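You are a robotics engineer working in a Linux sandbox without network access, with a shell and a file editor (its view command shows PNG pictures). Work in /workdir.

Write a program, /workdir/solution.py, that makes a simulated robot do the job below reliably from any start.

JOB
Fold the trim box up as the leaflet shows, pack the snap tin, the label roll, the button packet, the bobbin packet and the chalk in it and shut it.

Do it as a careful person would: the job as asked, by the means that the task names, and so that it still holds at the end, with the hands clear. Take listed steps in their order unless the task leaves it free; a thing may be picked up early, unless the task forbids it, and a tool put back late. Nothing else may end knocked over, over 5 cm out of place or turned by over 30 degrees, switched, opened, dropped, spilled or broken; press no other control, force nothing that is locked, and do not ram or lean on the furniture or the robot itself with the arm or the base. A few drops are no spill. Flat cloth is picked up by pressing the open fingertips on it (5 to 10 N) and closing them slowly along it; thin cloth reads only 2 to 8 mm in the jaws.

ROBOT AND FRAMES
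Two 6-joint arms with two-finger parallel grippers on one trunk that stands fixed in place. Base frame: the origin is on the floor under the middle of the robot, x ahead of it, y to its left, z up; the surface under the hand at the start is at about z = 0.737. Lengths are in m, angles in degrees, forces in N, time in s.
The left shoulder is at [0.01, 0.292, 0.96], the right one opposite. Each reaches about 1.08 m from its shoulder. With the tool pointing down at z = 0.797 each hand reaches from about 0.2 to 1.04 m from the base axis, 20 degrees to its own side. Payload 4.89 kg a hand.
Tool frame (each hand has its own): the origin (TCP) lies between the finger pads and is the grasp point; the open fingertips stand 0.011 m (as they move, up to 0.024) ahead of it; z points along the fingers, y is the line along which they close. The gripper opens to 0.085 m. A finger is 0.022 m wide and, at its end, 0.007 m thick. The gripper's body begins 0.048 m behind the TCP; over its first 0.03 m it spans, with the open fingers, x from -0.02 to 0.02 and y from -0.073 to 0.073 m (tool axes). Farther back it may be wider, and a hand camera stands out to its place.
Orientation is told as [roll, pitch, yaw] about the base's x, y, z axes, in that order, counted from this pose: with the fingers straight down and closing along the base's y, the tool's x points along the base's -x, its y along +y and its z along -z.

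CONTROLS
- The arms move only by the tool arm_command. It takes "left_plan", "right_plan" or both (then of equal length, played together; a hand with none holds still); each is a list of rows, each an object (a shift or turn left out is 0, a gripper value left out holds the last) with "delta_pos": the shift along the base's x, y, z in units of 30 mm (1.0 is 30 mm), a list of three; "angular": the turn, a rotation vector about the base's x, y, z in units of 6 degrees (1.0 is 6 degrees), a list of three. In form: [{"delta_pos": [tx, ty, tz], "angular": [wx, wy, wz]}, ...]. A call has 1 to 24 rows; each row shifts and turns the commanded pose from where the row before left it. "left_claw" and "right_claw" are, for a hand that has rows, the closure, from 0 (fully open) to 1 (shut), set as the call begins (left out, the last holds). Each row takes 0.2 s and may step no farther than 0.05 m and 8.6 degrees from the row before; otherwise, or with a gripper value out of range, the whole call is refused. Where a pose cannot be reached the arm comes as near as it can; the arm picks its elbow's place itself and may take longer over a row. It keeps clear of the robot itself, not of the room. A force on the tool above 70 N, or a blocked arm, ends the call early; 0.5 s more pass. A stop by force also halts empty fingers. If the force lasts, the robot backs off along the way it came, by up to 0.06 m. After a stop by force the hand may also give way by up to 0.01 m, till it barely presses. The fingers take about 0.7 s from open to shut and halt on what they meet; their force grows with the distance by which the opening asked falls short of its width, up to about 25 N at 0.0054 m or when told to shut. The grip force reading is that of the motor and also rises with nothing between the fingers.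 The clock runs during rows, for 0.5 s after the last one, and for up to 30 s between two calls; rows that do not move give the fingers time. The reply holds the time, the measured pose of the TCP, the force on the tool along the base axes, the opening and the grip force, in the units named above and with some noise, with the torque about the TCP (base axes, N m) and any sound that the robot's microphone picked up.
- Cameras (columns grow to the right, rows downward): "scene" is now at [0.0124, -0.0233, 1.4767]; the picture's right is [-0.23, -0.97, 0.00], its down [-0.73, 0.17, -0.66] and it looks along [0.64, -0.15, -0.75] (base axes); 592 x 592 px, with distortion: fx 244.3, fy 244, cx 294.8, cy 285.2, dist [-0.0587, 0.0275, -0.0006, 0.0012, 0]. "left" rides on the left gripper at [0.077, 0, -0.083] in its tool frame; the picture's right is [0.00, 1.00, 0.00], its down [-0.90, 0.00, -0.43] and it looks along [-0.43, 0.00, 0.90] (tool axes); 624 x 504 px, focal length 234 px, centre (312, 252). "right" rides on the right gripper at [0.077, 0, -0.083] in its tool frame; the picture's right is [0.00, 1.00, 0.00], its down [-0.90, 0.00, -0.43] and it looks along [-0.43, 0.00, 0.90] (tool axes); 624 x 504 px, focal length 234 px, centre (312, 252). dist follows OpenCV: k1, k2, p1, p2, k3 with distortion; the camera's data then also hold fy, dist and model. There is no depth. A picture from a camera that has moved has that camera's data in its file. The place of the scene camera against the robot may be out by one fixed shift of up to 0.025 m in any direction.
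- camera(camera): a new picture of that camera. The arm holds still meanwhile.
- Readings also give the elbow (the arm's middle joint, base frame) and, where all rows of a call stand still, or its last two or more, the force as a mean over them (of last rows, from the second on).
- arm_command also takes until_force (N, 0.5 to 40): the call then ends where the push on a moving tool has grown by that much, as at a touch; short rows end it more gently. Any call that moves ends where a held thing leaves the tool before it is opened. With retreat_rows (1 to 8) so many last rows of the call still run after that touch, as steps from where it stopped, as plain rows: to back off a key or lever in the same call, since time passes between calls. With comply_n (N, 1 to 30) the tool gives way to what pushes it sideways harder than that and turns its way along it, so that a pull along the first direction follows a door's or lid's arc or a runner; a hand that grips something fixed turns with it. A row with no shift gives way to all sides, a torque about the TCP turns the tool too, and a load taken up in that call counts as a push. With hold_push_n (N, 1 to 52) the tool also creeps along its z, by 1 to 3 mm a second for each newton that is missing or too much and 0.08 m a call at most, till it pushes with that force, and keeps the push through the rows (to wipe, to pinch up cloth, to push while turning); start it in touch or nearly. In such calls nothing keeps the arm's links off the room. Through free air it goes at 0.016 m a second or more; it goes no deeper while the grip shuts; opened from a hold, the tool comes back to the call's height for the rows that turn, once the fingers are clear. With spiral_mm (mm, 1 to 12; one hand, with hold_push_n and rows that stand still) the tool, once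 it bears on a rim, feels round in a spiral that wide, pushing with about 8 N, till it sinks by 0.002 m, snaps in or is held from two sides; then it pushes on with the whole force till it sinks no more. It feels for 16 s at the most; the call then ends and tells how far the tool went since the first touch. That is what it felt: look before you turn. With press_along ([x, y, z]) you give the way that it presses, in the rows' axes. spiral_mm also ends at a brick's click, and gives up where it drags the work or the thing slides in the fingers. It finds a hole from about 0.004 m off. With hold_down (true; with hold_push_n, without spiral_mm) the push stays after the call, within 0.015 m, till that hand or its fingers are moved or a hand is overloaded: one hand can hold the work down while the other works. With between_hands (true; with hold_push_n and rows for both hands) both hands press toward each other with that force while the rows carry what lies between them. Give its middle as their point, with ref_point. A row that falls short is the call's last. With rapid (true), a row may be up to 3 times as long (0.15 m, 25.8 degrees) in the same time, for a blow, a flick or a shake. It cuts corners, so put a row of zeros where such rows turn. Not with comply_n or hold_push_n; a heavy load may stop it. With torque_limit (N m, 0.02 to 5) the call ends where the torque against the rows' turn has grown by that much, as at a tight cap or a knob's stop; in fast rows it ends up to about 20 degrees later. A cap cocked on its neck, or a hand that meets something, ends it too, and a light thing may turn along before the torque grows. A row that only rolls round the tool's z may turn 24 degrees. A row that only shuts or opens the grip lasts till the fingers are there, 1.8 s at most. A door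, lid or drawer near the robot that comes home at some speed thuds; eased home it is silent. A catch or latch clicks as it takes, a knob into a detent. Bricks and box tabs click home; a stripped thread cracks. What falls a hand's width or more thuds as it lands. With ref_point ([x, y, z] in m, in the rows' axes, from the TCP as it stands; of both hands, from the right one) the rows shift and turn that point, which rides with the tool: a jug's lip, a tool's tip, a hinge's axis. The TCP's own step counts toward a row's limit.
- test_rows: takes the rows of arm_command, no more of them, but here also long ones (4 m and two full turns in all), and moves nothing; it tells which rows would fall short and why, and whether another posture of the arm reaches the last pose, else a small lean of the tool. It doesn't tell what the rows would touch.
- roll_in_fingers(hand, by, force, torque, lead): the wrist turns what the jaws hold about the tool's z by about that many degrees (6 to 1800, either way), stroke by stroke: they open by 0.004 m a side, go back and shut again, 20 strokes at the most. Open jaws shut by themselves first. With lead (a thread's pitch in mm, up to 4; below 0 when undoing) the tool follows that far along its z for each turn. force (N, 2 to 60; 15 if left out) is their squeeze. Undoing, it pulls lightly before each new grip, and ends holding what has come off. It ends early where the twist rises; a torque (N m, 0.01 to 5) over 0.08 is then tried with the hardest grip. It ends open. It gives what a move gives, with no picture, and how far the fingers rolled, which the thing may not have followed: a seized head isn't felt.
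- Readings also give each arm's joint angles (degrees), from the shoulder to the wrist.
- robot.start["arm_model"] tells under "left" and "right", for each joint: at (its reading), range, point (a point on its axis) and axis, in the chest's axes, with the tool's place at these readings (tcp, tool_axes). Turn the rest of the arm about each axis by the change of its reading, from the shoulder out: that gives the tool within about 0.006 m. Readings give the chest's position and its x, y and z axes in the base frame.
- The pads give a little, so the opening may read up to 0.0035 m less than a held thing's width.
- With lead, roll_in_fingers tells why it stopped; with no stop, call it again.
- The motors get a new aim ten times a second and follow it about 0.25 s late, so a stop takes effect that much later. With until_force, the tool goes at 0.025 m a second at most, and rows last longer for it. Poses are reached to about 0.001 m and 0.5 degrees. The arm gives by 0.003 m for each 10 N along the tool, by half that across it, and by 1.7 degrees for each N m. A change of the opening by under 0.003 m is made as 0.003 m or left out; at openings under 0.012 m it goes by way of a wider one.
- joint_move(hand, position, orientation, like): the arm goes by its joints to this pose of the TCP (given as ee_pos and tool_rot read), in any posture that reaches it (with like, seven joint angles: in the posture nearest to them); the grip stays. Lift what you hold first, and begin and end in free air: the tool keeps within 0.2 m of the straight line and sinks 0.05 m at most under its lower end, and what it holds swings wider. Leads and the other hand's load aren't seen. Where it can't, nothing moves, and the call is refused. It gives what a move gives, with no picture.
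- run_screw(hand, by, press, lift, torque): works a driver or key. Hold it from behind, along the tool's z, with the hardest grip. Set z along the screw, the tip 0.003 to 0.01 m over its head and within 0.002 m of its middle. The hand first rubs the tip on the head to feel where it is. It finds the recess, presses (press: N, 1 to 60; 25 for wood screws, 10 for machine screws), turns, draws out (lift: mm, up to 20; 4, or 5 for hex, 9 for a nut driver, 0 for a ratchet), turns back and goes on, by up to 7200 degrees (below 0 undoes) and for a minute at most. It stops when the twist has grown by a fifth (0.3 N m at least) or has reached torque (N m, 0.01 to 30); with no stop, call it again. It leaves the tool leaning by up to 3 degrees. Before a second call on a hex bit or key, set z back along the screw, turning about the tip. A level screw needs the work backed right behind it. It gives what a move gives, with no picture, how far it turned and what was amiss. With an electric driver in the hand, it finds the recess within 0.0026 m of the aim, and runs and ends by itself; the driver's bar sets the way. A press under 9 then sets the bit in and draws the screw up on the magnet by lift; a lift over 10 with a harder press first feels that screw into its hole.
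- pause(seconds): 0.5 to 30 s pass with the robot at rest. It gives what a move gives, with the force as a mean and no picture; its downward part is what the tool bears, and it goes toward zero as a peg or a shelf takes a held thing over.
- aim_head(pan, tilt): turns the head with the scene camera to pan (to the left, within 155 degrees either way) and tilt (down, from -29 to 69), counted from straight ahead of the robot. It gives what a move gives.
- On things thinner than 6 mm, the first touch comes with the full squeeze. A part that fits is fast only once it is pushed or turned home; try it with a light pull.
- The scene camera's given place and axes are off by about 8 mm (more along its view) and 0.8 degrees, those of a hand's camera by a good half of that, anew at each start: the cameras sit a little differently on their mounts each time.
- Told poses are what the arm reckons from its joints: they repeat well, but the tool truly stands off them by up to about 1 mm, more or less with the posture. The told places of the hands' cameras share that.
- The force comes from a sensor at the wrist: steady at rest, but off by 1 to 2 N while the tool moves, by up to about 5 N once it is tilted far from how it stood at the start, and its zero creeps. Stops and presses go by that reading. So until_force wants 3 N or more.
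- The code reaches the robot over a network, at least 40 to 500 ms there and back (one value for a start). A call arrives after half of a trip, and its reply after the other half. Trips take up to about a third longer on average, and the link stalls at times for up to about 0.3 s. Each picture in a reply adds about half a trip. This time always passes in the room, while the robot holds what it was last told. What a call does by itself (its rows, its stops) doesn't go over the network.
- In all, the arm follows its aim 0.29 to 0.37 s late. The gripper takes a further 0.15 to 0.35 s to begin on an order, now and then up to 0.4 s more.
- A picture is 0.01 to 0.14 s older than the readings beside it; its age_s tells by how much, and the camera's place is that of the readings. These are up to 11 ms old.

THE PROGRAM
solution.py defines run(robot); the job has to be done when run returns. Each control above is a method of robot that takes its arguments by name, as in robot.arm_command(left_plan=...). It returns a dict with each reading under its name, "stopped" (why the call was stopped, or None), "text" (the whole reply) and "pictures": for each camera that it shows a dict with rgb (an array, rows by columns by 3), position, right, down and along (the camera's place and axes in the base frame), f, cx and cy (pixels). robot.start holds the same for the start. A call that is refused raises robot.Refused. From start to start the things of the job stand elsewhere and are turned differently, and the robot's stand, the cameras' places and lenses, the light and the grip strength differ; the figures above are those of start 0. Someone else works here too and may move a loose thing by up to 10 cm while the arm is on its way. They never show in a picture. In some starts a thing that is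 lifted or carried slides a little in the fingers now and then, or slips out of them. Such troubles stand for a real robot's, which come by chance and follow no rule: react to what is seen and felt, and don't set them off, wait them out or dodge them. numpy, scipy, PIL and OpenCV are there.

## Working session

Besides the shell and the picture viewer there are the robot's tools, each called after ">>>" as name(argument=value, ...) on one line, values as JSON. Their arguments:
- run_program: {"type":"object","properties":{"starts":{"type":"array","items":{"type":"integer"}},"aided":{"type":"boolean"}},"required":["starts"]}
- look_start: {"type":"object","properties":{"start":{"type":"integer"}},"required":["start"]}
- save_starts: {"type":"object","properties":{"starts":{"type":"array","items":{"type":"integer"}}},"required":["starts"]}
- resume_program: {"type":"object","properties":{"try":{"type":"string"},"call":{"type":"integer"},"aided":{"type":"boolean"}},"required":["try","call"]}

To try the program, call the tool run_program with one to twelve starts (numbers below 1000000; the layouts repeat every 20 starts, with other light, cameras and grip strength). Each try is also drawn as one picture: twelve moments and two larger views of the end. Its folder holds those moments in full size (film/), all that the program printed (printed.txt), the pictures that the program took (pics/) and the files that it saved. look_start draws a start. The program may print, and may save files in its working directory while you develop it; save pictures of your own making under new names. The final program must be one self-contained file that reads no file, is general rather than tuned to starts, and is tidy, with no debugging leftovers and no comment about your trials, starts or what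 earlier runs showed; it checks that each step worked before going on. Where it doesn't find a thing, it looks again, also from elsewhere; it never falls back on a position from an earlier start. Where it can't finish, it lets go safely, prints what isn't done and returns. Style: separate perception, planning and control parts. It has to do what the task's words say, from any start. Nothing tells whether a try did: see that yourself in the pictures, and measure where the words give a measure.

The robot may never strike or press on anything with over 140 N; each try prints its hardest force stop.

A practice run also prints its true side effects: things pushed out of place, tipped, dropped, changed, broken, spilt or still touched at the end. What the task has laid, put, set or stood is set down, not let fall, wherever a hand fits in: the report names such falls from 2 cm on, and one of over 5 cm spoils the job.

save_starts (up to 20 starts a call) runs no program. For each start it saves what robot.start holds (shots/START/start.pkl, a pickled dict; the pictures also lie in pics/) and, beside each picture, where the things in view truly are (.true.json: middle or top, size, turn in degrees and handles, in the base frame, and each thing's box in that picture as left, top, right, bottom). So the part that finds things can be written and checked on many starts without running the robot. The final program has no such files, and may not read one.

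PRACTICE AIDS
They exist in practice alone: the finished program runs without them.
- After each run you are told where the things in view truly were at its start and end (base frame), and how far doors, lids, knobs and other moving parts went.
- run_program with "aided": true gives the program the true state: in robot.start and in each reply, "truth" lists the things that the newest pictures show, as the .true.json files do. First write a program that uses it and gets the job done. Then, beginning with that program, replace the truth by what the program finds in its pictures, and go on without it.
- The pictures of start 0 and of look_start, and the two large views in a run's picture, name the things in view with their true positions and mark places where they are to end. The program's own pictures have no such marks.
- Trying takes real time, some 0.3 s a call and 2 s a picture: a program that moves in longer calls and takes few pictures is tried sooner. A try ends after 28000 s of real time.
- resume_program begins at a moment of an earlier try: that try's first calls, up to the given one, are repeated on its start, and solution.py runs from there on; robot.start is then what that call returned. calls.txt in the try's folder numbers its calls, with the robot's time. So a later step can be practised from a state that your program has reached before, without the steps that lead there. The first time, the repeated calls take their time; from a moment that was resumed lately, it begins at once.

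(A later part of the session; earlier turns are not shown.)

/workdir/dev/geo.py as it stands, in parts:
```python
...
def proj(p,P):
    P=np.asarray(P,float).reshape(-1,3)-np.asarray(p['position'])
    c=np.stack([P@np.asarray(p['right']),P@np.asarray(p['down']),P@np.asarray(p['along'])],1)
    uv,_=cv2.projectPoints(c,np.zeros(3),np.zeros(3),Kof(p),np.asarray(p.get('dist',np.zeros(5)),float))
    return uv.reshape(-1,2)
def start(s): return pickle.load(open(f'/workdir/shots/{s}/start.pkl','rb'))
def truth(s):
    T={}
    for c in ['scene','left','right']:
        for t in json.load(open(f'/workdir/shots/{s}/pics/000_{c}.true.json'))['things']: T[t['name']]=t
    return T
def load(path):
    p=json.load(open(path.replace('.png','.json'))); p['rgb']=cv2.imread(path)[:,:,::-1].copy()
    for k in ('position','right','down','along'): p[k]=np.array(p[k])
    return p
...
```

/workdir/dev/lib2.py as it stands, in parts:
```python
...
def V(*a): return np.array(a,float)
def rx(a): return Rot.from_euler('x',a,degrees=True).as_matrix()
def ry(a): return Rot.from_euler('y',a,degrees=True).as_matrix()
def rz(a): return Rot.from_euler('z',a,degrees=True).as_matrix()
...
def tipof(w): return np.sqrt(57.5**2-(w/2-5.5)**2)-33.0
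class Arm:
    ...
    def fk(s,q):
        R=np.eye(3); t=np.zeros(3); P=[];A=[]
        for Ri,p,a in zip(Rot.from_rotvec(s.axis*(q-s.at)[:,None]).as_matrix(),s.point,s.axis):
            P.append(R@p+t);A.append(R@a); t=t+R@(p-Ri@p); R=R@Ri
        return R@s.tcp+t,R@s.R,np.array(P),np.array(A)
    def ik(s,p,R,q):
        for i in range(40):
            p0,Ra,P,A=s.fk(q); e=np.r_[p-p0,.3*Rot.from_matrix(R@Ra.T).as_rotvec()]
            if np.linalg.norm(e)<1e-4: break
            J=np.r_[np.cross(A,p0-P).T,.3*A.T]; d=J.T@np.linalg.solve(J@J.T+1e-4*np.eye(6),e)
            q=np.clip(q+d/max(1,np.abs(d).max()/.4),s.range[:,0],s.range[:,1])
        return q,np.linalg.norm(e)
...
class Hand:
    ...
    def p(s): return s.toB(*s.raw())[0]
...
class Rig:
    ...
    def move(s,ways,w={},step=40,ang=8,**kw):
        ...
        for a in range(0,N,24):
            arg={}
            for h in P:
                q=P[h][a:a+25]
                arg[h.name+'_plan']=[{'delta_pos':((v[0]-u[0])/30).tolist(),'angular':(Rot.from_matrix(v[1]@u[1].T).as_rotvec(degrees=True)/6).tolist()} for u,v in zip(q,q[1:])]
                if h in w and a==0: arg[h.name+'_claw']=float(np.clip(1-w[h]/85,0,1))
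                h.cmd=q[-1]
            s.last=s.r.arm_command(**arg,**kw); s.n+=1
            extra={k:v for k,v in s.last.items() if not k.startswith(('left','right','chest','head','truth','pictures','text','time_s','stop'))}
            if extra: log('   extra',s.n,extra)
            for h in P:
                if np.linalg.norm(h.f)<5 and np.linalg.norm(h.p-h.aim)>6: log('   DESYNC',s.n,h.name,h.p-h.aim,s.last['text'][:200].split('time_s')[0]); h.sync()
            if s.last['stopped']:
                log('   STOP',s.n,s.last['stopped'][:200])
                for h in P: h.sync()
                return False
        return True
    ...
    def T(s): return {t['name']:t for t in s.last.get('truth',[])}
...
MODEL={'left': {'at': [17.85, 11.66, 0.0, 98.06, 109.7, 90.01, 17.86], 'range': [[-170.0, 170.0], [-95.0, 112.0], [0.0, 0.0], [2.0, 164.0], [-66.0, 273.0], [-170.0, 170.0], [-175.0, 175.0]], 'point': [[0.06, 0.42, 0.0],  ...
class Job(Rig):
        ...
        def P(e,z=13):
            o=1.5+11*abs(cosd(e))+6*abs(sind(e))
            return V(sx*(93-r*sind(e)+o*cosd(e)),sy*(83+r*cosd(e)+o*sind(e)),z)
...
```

```bash
cd /workdir && cat dev/geo.py dev/kin.py dev/mont.py dev/last.sh dev/l.sh; ls; ls shots/0 shots/0/pics; ls runs | tail -20; cat shots/0/pics/000_scene.json; python3 -c "
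import json;d=json.load(open('shots/0/pics/000_scene.true.json'));print(json.dumps(d)[:6000])"
```

```text
import numpy as np, cv2, pickle, json
def Kof(p):
    return np.array([[p['f'],0,p['cx']],[0,p.get('fy',p['f']),p['cy']],[0,0,1.]])
def rays(p,uv):
    uv=np.asarray(uv,float).reshape(-1,1,2)
    n=cv2.undistortPoints(uv,Kof(p),np.asarray(p.get('dist',np.zeros(5)),float)).reshape(-1,2)
    return n[:,:1]*np.asarray(p['right'])+n[:,1:]*np.asarray(p['down'])+np.asarray(p['along'])
def hit(p,uv,z):
    r=rays(p,uv); o=np.asarray(p['position'])
    return o+r*((z-o[2])/r[:,2:3])
def proj(p,P):
    P=np.asarray(P,float).reshape(-1,3)-np.asarray(p['position'])
    c=np.stack([P@np.asarray(p['right']),P@np.asarray(p['down']),P@np.asarray(p['along'])],1)
    uv,_=cv2.projectPoints(c,np.zeros(3),np.zeros(3),Kof(p),np.asarray(p.get('dist',np.zeros(5)),float))
    return uv.reshape(-1,2)
def start(s): return pickle.load(open(f'/workdir/shots/{s}/start.pkl','rb'))
def truth(s):
    T={}
    for c in ['scene','left','right']:
        for t in json.load(open(f'/workdir/shots/{s}/pics/000_{c}.true.json'))['things']: T[t['name']]=t
    return T
def load(path):
    p=json.load(open(path.replace('.png','.json'))); p['rgb']=cv2.imread(path)[:,:,::-1].copy()
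    for k in ('position','right','down','along'): p[k]=np.array(p[k])
    return p
def rect(p,c,yaw,z,xr=(-.16,.16),yr=(-.22,.36),s=0.0004):
    y=np.radians(yaw)
    Y,X=np.meshgrid(np.arange(yr[0],yr[1],s),np.arange(xr[0],xr[1],s))
    P=np.stack([c[0]+X*np.cos(y)-Y*np.sin(y),c[1]+X*np.sin(y)+Y*np.cos(y),X*0+z],-1)-p['position']
    d=P@p['along']; u=p['cx']+p['f']*(P@p['right'])/d; v=p['cy']+p['f']*(P@p['down'])/d
    u[d<0]=-1
    return cv2.remap(p['rgb'],(u-.5).astype('f4'),(v-.5).astype('f4'),cv2.INTER_CUBIC)
import numpy as np
from scipy.spatial.transform import Rotation as Rot
class Arm:
    def __init__(s,model,chest=(0,0,.96)):
        use=[i for i,a in enumerate(model['axis']) if np.any(a)]; s.use=use
        s.at=np.radians(model['at'])[use]; s.range=np.radians(model['range'])[use]
        s.point=np.array(model['point'])[use]+chest; s.axis=np.array(model['axis'])[use]; s.axis/=np.linalg.norm(s.axis,axis=1)[:,None]
        s.tcp=np.array(model['tcp'])+chest; s.R=np.array(model['tool_axes']).T
    def fk(s,q):
        R=np.eye(3); t=np.zeros(3); P=[];A=[]
        for Ri,p,a in zip(Rot.from_rotvec(s.axis*(q-s.at)[:,None]).as_matrix(),s.point,s.axis):
            P.append(R@p+t);A.append(R@a); t=t+R@(p-Ri@p); R=R@Ri
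        return R@s.tcp+t,R@s.R,np.array(P),np.array(A)
    def ik(s,p,R,q=None):
        q=s.at.copy() if q is None else q.copy()
        for i in range(60):
            p0,Ra,P,A=s.fk(q); e=np.r_[p-p0,.3*Rot.from_matrix(R@Ra.T).as_rotvec()]
            if np.linalg.norm(e)<1e-5: break
            J=np.r_[np.cross(A,p0-P).T,.3*A.T]; d=J.T@np.linalg.solve(J@J.T+1e-4*np.eye(6),e)
            q=np.clip(q+d/max(1,np.abs(d).max()/.3),s.range[:,0],s.range[:,1])
        return q,np.linalg.norm(e)
    def jac(s,q,pt):
        p0,Ra,P,A=s.fk(q); return np.cross(A,pt-P).T
import sys,glob,os
from PIL import Image,ImageDraw
d=sorted(glob.glob('/workdir/runs/*'))[-1]
a=sys.argv[1:]
if a and a[0].startswith('r'): d=glob.glob('/workdir/runs/%03d*'%int(a[0][1:]))[0]; a=a[1:]
fs=sorted(glob.glob(d+'/pics/*.png'),key=lambda f:int(os.path.basename(f).split('_')[0]))
fs=[f for f in fs if not os.path.basename(f).startswith('000')]
if len(a)==1 and a[0].startswith('-'): fs=fs[int(a[0]):]
elif a: fs=[f for f in fs if str(int(os.path.basename(f).split('_')[0])) in a]
c=min(3,len(fs)) if len(fs)!=4 else 2; w,h=520,420
W=Image.new('RGB',(w*c,h*((len(fs)+c-1)//c)))
for i,f in enumerate(fs):
    im=Image.open(f)
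    if 'scene' in f: im=im.crop((190,215,420,400))
    im=im.resize((w,h),Image.LANCZOS); ImageDraw.Draw(im).text((3,3),os.path.basename(f),fill=(255,255,0)); W.paste(im,(i%c*w,i//c*h))
W.save('/workdir/pics/m.png')
#!/bin/bash
d=$(ls -d /workdir/runs/* | tail -1); echo $d; cat $d/log.txt | cut -c1-${1:-220}; ls $d/pics | grep png | tr '\n' ' '
#!/bin/bash
# usage: l.sh 'regex of names to drop'
/workdir/dev/last.sh 300 | sed -E "s/ ($1)=[-0-9.]*//g; s/ +/ /g; s/ 1\.[0-9]\] y/] y/; s/ t0$//"
dev
pics
runs
shots
solution.py
start0
shots/0:
pics
start.pkl

shots/0/pics:
000_left.json
000_left.png
000_left.true.json
000_right.json
000_right.png
000_right.true.json
000_scene.json
000_scene.png
000_scene.true.json
021_start19
022_start19
023_start19
024_start19
025_start19
026_start19
027_start19
028_start19
029_start19
030_start19
031_start19
032_start19
033_start19
034_start19
035_start19
036_start19
037_start19
038_start19
039_start19
040_start19
{"position": [0.0124, -0.0233, 1.4767], "right": [-0.2305, -0.9731, 0.0], "down": [-0.7344, 0.1739, -0.656], "along": [0.6384, -0.1512, -0.7547], "f": 244.3, "cx": 294.8, "cy": 285.2, "fy": 244.0, "dist": [-0.0587, 0.0275, -0.0006, 0.0012, 0], "model": "radial", "age_s": 0.029}{"time_s": 0.0, "things": [{"name": "trim box", "centre": [0.723, -0.139, 0.738], "size": [0.183, 0.173, 0.003], "yaw": -12.0, "tilt": 0, "foot_top_z": [0.737, 0.74], "box": [263, 257, 306, 289]}, {"name": "snap tin", "centre": [0.541, -0.258, 0.746], "size": [0.052, 0.052, 0.019], "yaw": 96.0, "tilt": 0, "foot_top_z": [0.737, 0.756], "box": [318, 291, 332, 305]}, {"name": "trim box inside", "top": [0.723, -0.137, 0.74], "size": [0.156, 0.136], "yaw": -12.0}, {"name": "label roll", "centre": [0.608, 0.227, 0.747], "size": [0.05, 0.05, 0.02], "yaw": 0.0, "tilt":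 0, "foot_top_z": [0.737, 0.757], "box": [186, 301, 202, 314]}, {"name": "button packet", "centre": [0.54, -0.416, 0.747], "size": [0.06, 0.042, 0.02], "yaw": 133.0, "tilt": 0, "foot_top_z": [0.737, 0.757], "box": [355, 283, 371, 300]}, {"name": "bobbin packet", "centre": [0.622, -0.542, 0.747], "size": [0.07, 0.03, 0.021], "yaw": 12.0, "tilt": 0, "foot_top_z": [0.737, 0.758], "box": [375, 264, 392, 279]}, {"name": "chalk", "centre": [0.88, 0.251, 0.745], "size": [0.055, 0.048, 0.017], "yaw": 30.0, "tilt": 0, "foot_top_z": [0.737, 0.754], "box": [183, 254, 198, 266]}, {"name": "trim box inner wall", "centre": [0.688, -0.3, 0.738], "handles": [[0.685, -0.316, 0.738]], "moves": "turns", "axis": [-0.98, 0.21, 0.0], "pivot": [0.693, -0.277, 0.738], "now": 0.0, "shut_open": [90.0, 0.0], "box": [316, 257, 331, 287]}, {"name": "trim box wall top", "centre": [0.694, -0.274, 0.738], "moves": "turns", "axis": [-0.98, 0.21, 0.0], "pivot": [0.695, -0.271, 0.738], "now": -0.0, "shut_open": [90.0, 0.0], "box": [315, 257, 320, 287]}, {"name": "trim box left lid wing", "centre": [0.666, 0.098, 0.738], "handles": [[0.655, 0.111, 0.738]], "moves": "turns", "axis": [0.21, 0.98, 0.0], "pivot": [0.683, 0.091, 0.738], "now": 0.0, "shut_open": [90.0, 0.0], "box": [212, 287, 249, 296]}, {"name": "trim box left front ear", "centre": [0.586, -0.225, 0.738], "handles": [[0.591, -0.249, 0.738]], "moves": "turns", "axis": [-0.98, 0.21, 0.0], "pivot": [0.592, -0.196, 0.738], "now": -0.0, "shut_open": [90.0, 0.0], "box": [305, 288, 321, 296]}, {"name": "trim box left back ear", "centre": [0.633, -0.007, 0.738], "handles": [[0.647, 0.011, 0.738]], "moves": "turns", "axis": [0.98, -0.21, 0.0], "pivot": [0.627, -0.033, 0.738], "now": 0.0, "shut_open": [90.0, 0.0], "box": [249, 289, 264, 297]}, {"name": "trim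 box front wall", "centre": [0.7, -0.247, 0.738], "moves": "turns", "axis": [-0.98, 0.21, 0.0], "pivot": [0.705, -0.224, 0.738], "now": -0.0, "shut_open": [90.0, 0.0], "box": [304, 256, 319, 288]}, {"name": "trim box left side", "centre": [0.61, -0.115, 0.738], "moves": "turns", "axis": [0.21, 0.98, 0.0], "pivot": [0.633, -0.12, 0.738], "now": 0.0, "shut_open": [90.0, 0.0], "box": [263, 287, 306, 297]}, {"name": "trim box right front ear", "centre": [0.812, -0.273, 0.738], "handles": [[0.803, -0.295, 0.738]], "moves": "turns", "axis": [-0.98, 0.21, 0.0], "pivot": [0.819, -0.245, 0.738], "now": -0.0, "shut_open": [90.0, 0.0], "box": [303, 250, 316, 256]}, {"name": "trim box lid", "centre": [0.768, 0.072, 0.738], "moves": "turns", "axis": [0.98, -0.21, 0.0], "pivot": [0.751, -0.007, 0.738], "now": 0.0, "shut_open": [90.0, 0.0], "box": [210, 258, 254, 288]}]}
```

View /workdir/start0/pics/000_scene.png

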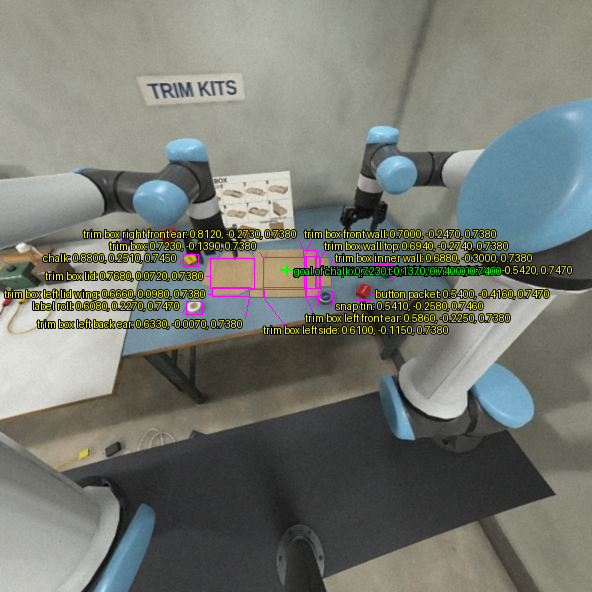

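```bash
cd /workdir && cat > dev/top.py <<'E'
import sys; sys.path.insert(0,'dev')
from geo import *
ims=[]
for s in range(20):
    S=start(s); p=S['pictures']['scene']; T=truth(s)
    z=T['trim box']['foot_top_z'][0] if 'trim box' in T else .74
    X,Y=np.meshgrid(np.arange(1.35,.3,-.004),np.arange(.8,-.8,-.004),indexing='ij')
    uv=proj(p,np.stack([X,Y,X*0+z],-1)).reshape(*X.shape,2)
    im=cv2.remap(p['rgb'],(uv[...,0]-.5).astype('f4'),(uv[...,1]-.5).astype('f4'),cv2.INTER_CUBIC)
    for x in (.4,.6,.8,1.,1.2): cv2.line(im,(0,int((1.35-x)/.004)),(8,int((1.35-x)/.004)),(255,0,0))
    cv2.putText(im,str(s),(10,20),0,.6,(255,255,0),2)
    ims.append(im)
    print(s,[ (n,t['centre'],t.get('size'),t.get('yaw')) for n,t in T.items() if not n.startswith('trim box ') and n not in('snap tin','label roll','button packet','bobbin packet','chalk')])
W=np.vstack([np.hstack(ims[i:i+4]) for i in range(0,20,4)])
cv2.imwrite('pics/top.png',W[:,:,::-1])
E
python3 dev/top.py
```

```text
0 [('trim box', [0.723, -0.139, 0.738], [0.183, 0.173, 0.003], -12.0)]
1 [('trim box', [0.811, -0.01, 0.743], [0.183, 0.173, 0.003], 6.0)]
2 [('trim box', [0.584, -0.109, 0.751], [0.183, 0.173, 0.003], -20.0)]
3 [('trim box', [0.746, 0.084, 0.745], [0.183, 0.173, 0.003], 16.0)]
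4 [('trim box', [0.799, -0.03, 0.741], [0.183, 0.173, 0.003], 21.0)]
5 [('trim box', [0.683, 0.009, 0.739], [0.183, 0.173, 0.003], 9.0)]
6 [('trim box', [0.706, 0.001, 0.742], [0.183, 0.173, 0.003], -20.0)]
7 [('trim box', [0.639, 0.173, 0.737], [0.183, 0.173, 0.003], -155.0)]
8 [('trim box', [0.692, -0.073, 0.745], [0.183, 0.173, 0.003], 12.0)]
9 [('trim box', [0.76, -0.044, 0.747], [0.183, 0.173, 0.003], -23.0)]
10 [('trim box', [0.623, 0.198, 0.74], [0.183, 0.173, 0.003], 174.0)]
11 [('trim box', [0.683, 0.035, 0.734], [0.183, 0.173, 0.003], 22.0)]
12 [('trim box', [0.657, -0.057, 0.741], [0.183, 0.173, 0.003], -28.0)]
13 [('trim box', [0.837, 0.064, 0.734], [0.183, 0.173, 0.003], 180.0)]
14 [('trim box', [0.738, -0.031, 0.742], [0.183, 0.173, 0.003], -24.0)]
15 [('trim box', [0.746, 0.106, 0.737], [0.183, 0.173, 0.003], 172.0)]
16 [('trim box', [0.692, 0.083, 0.751], [0.183, 0.173, 0.003], -12.0)]
17 [('trim box', [0.684, -0.089, 0.75], [0.183, 0.173, 0.003], 7.0)]
18 [('trim box', [0.705, -0.021, 0.738], [0.183, 0.173, 0.003], 1.0)]
19 [('trim box', [0.625, -0.13, 0.751], [0.183, 0.173, 0.003], -2.0)]
```

View /workdir/pics/top.png

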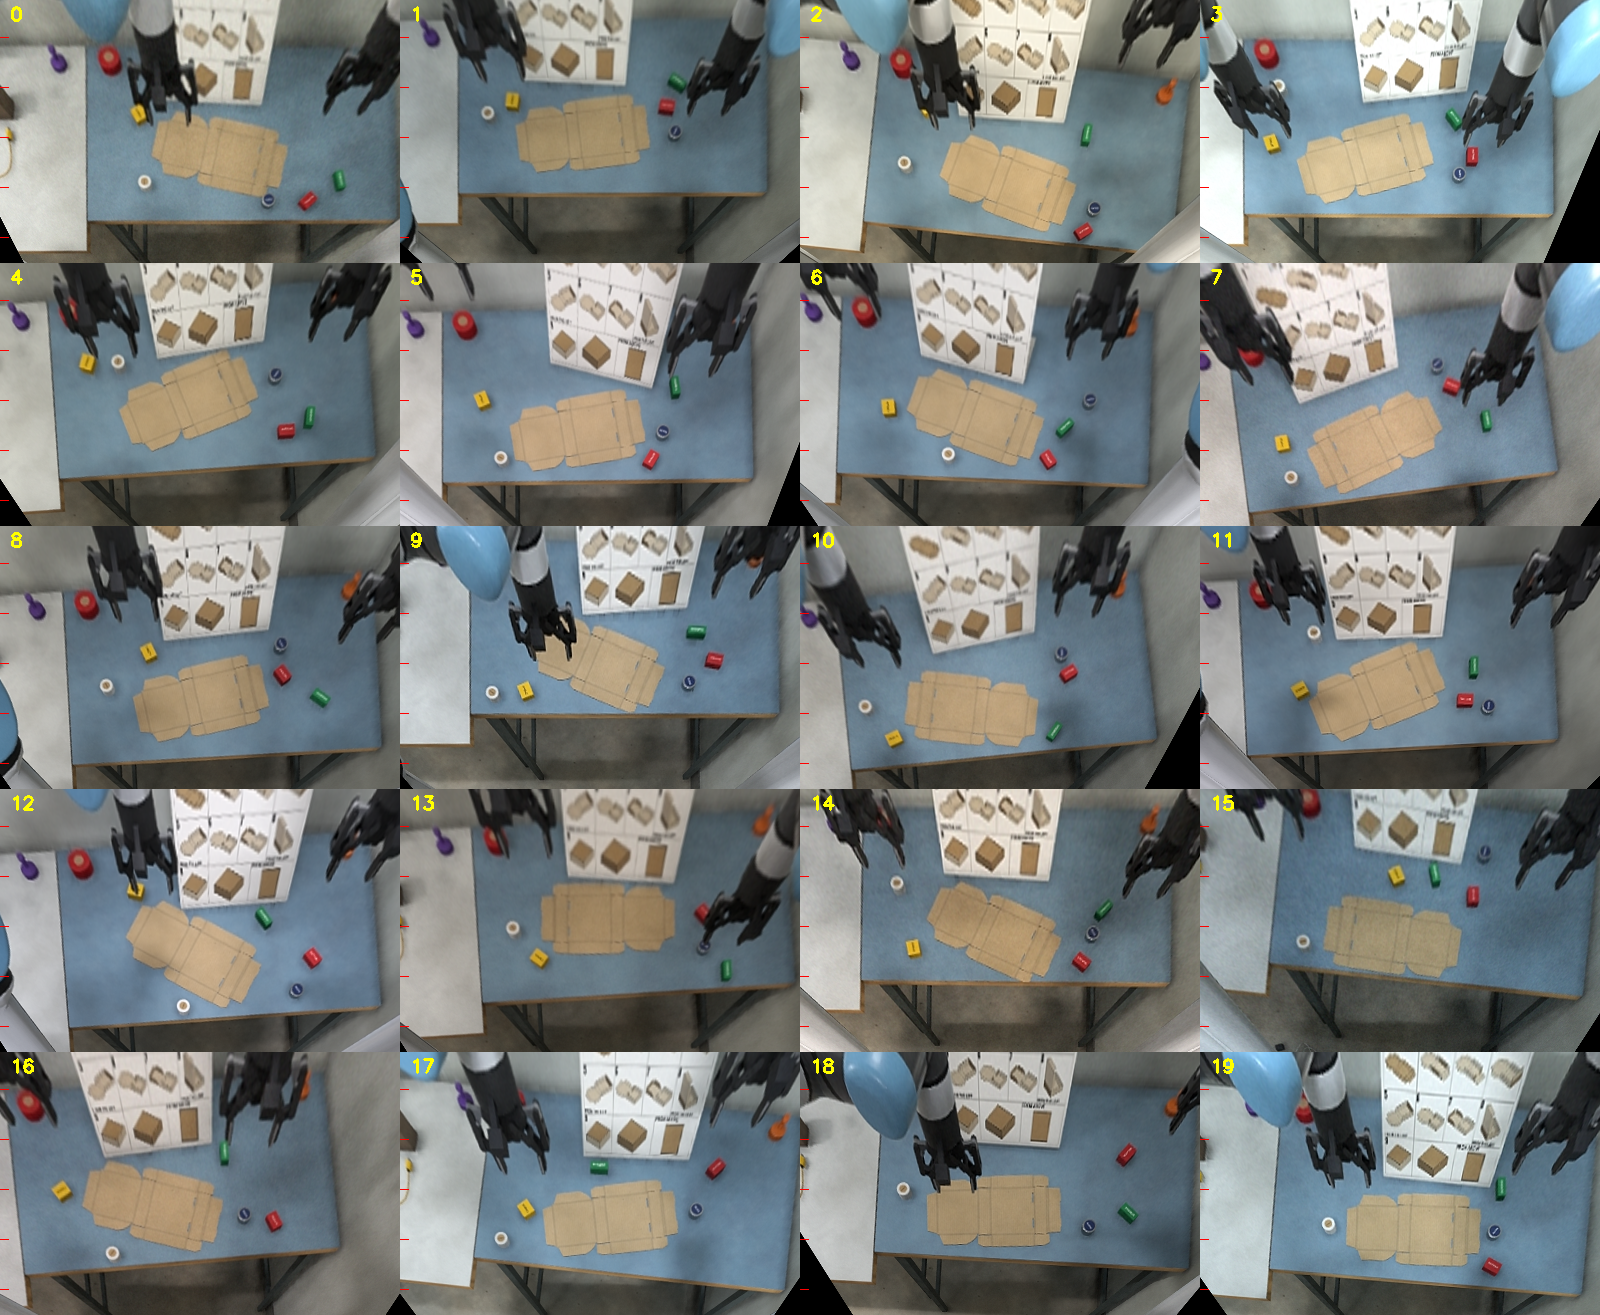

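```bash
cd /workdir && ls runs/033_start19 runs/033_start19/pics runs/027_start19/pics| head -70; python3 - <<'E'
import cv2,glob,numpy as np
fs=[sorted(glob.glob('runs/027_start19/pics/*right.png'))[-1],sorted(glob.glob('runs/032_start19/pics/*right.png'))[-1],sorted(glob.glob('runs/033_start19/pics/*left.png'))[-2],'shots/13/pics/000_right.png']
print(fs)
im=[cv2.imread(f) for f in fs]
cv2.imwrite('pics/m.png',np.vstack([np.hstack(im[:2]),np.hstack(im[2:])]))
E
```

```text
runs/027_start19/pics:
044_right.json
044_right.png
055_right.json
055_right.png

runs/033_start19:
calls.txt
film
film.png
log.txt
pics
printed.txt
solution.py

runs/033_start19/pics:
118_right.json
118_right.png
126_left.json
126_left.png
139_left.json
139_left.png
182_left.json
182_left.png
183_scene.json
183_scene.png
['runs/027_start19/pics/055_right.png', 'runs/032_start19/pics/107_right.png', 'runs/033_start19/pics/139_left.png', 'shots/13/pics/000_right.png']
```

View /workdir/pics/m.png

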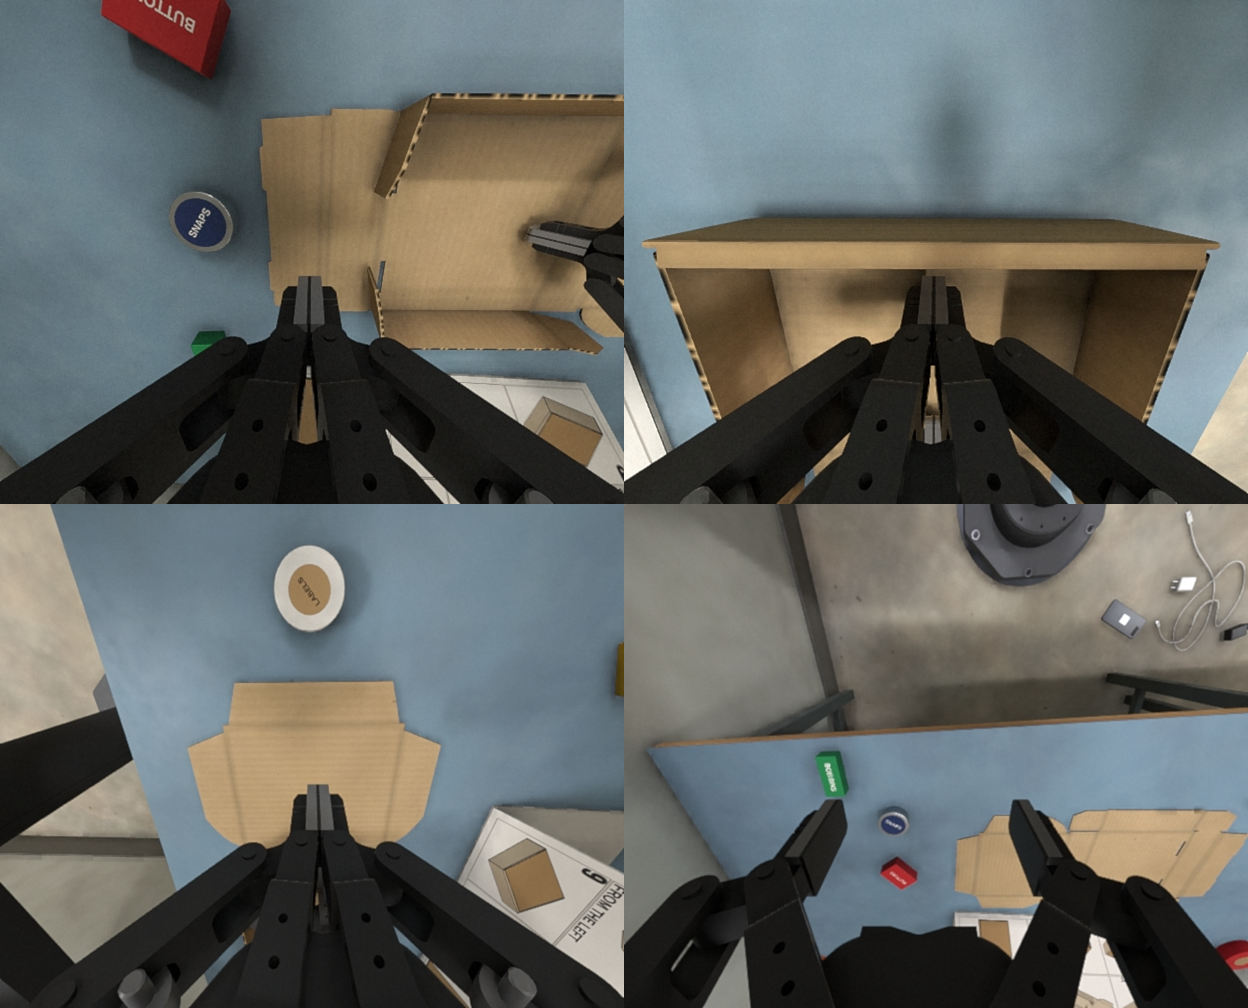

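```bash
cd /workdir && cat > dev/reach.py <<'E'
import numpy as np,sys,os
os.chdir('/tmp'); exec(open('/workdir/dev/lib2.py').read())
RF=rz(90)@R0; RL=rz(-90)@R0
def slack(side,tip,R,w=0):
    z=R[:,2]; P5=tip-z*(242+tipof(w))-V(60,420*side,960)
    d=np.hypot(*P5[:2]); a=np.arctan2(P5[1],P5[0])+side*np.arcsin(134/d)
    u=V(np.cos(a),np.sin(a),0); n=np.cross(Z,u)
    a5=np.cross(z,n); a5/=np.linalg.norm(a5)
    P4=P5-100*a5
    return 817-np.hypot(P4@u,P4[2])
KEY={'F side':('F',(104,-30,0),RF,85),'F ear':('F',(127,-120,13),rx(30)@R0,0),'F ear2':('F',(100,-125,13),rx(30)@R0,0),'F lid':('F',(0,170,0),rx(30)@RF,0),
'F pack':('F',(45,55,10),RF,50),'K pack':('K',(45,-55,10),RL,50),'K ear':('K',(127,120,13),rx(-30)@R0,0),'K wing':('K',(125,245,20),RL,0),'K pinch':('K',(0,150,215),rx(37)@R0,0),'K press':('K',(0,54,50),rx(-10)@RL,0),'K under':('K',(0,300,60),rx(-50)@RL,0)}
for yaw in (-20,-10,0,10,20):
    print('yaw',yaw,' y:',list(range(-200,101,50)))
    for x in range(550,801,50):
        o=[]
        for y in range(-200,101,50):
            s={k:slack(1 if h=='K' else -1,V(x,y,735)+rz(yaw)@V(*p),rz(yaw)@R,w) for k,(h,p,R,w) in KEY.items()}
            k=min(s,key=s.get); o.append('%4.0f %-7s'%(s[k],k))
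        print(x,*o)
A=Arm(MODEL['left'],V(0,0,.96))
for tip,R in ((V(900,100,740),R0),(V(700,50,950),rx(37)@R0),(V(1000,200,740),ry(-25)@R0)):
    q,e=A.ik((tip-R[:,2]*24)/1000,R,A.at); P=A.fk(q)[2]; n=A.fk(q)[3][1]; d=P[3]-P[1]; print(e,817-1000*np.linalg.norm(d-n*(d@n)),slack(1,tip,R))
E
python3 dev/reach.py
```

```text
yaw -20  y: [-200, -150, -100, -50, 0, 50, 100]
550   68 K pack   108 K pack   147 K pack   179 K wing   196 K ear    179 F pack   144 F pack 
600   37 K pack    76 K pack   113 K pack   132 K ear    148 K ear    141 F pack   107 F pack 
650    4 K pack    41 K pack    67 K wing    84 K ear     99 K ear    102 F pack    70 F pack 
700  -30 K pack     0 K wing    20 K ear     36 K ear     50 K ear     61 F pack    31 F pack 
750  -67 K wing   -46 K wing   -28 K ear    -12 K ear      1 K ear     12 K ear     -9 F pack 
800 -112 K wing   -92 K ear    -75 K ear    -60 K ear    -48 K ear    -38 K ear    -50 F pack 
yaw -10  y: [-200, -150, -100, -50, 0, 50, 100]
550   65 K pack   105 K pack   143 K pack   180 K pack   211 F pack   177 F pack   142 F pack 
600   34 K pack    72 K pack   108 K pack   144 K pack   172 F pack   140 F pack   106 F pack 
650    0 K pack    37 K pack    72 K pack   106 K pack   132 F pack   101 F pack    68 F pack 
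700  -34 K pack     1 K pack    35 K pack    67 K pack    90 F pack    61 F pack    30 F pack 
750  -70 K pack   -37 K pack    -4 K pack    27 K pack    46 K wing    20 F pack   -10 F pack 
800 -108 K pack   -75 K pack   -44 K pack   -15 K wing    -3 K wing   -22 F pack   -50 F pack 
yaw 0  y: [-200, -150, -100, -50, 0, 50, 100]
550   65 K pack   104 K pack   141 K pack   178 K pack   212 F pack   178 F pack   141 F pack 
600   32 K pack    70 K pack   106 K pack   141 K pack   174 F pack   141 F pack   106 F pack 
650   -1 K pack    35 K pack    69 K pack   102 K pack   132 F side   102 F pack    69 F pack 
700  -37 K pack    -2 K pack    31 K pack    63 K pack    87 F side    63 F side    31 F pack 
750  -73 K pack   -40 K pack    -8 K pack    22 K pack    42 F side    19 F side    -8 F pack 
800 -111 K pack   -79 K pack   -48 K pack   -19 K pack    -4 F side   -26 F side   -50 F side 
yaw 10  y: [-200, -150, -100, -50, 0, 50, 100]
550   66 K pack   104 K pack   142 K pack   177 K pack   205 F side   175 F side   143 F pack 
600   33 K pack    70 K pack   106 K pack   140 K pack   163 F side   134 F side   104 F side 
650   -1 K pack    34 K pack    68 K pack   101 K pack   119 F side    92 F side    64 F side 
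700  -37 K pack    -3 K pack    30 K pack    61 K pack    75 F side    50 F side    22 F side 
750  -74 K pack   -41 K pack   -10 K pack    20 K pack    30 F side     6 F side   -20 F side 
800 -112 K pack   -80 K pack   -50 K pack   -22 K pack   -15 F side   -38 F side   -63 F side 
yaw 20  y: [-200, -150, -100, -50, 0, 50, 100]
550   66 K pinch  104 K pinch  140 K pinch  175 K pinch  194 F side   163 F side   130 F side 
600   36 K pack    72 K pack   107 K pack   141 K pack   148 F ear    123 F side    92 F side 
650    1 K pack    36 K pack    70 K pack   102 K pack    99 F ear     82 F side    52 F side 
700  -35 K pack    -2 K pack    31 K pack    61 K pack    50 F ear     36 F ear     11 F side 
750  -73 K pack   -40 K pack    -9 K pack    12 F ear      1 F ear    -12 F ear    -31 F side 
800 -111 K pack   -80 K pack   -50 K pack   -38 F ear    -48 F ear    -60 F ear    -75 F ear  
2.6247971119417313e-06 26.860774444651156 26.801947870040976
6.656510820447004e-05 52.420577901032516 52.171553262643556
1.4194831563068489e-05 61.72953705941052 61.75073787794861
```

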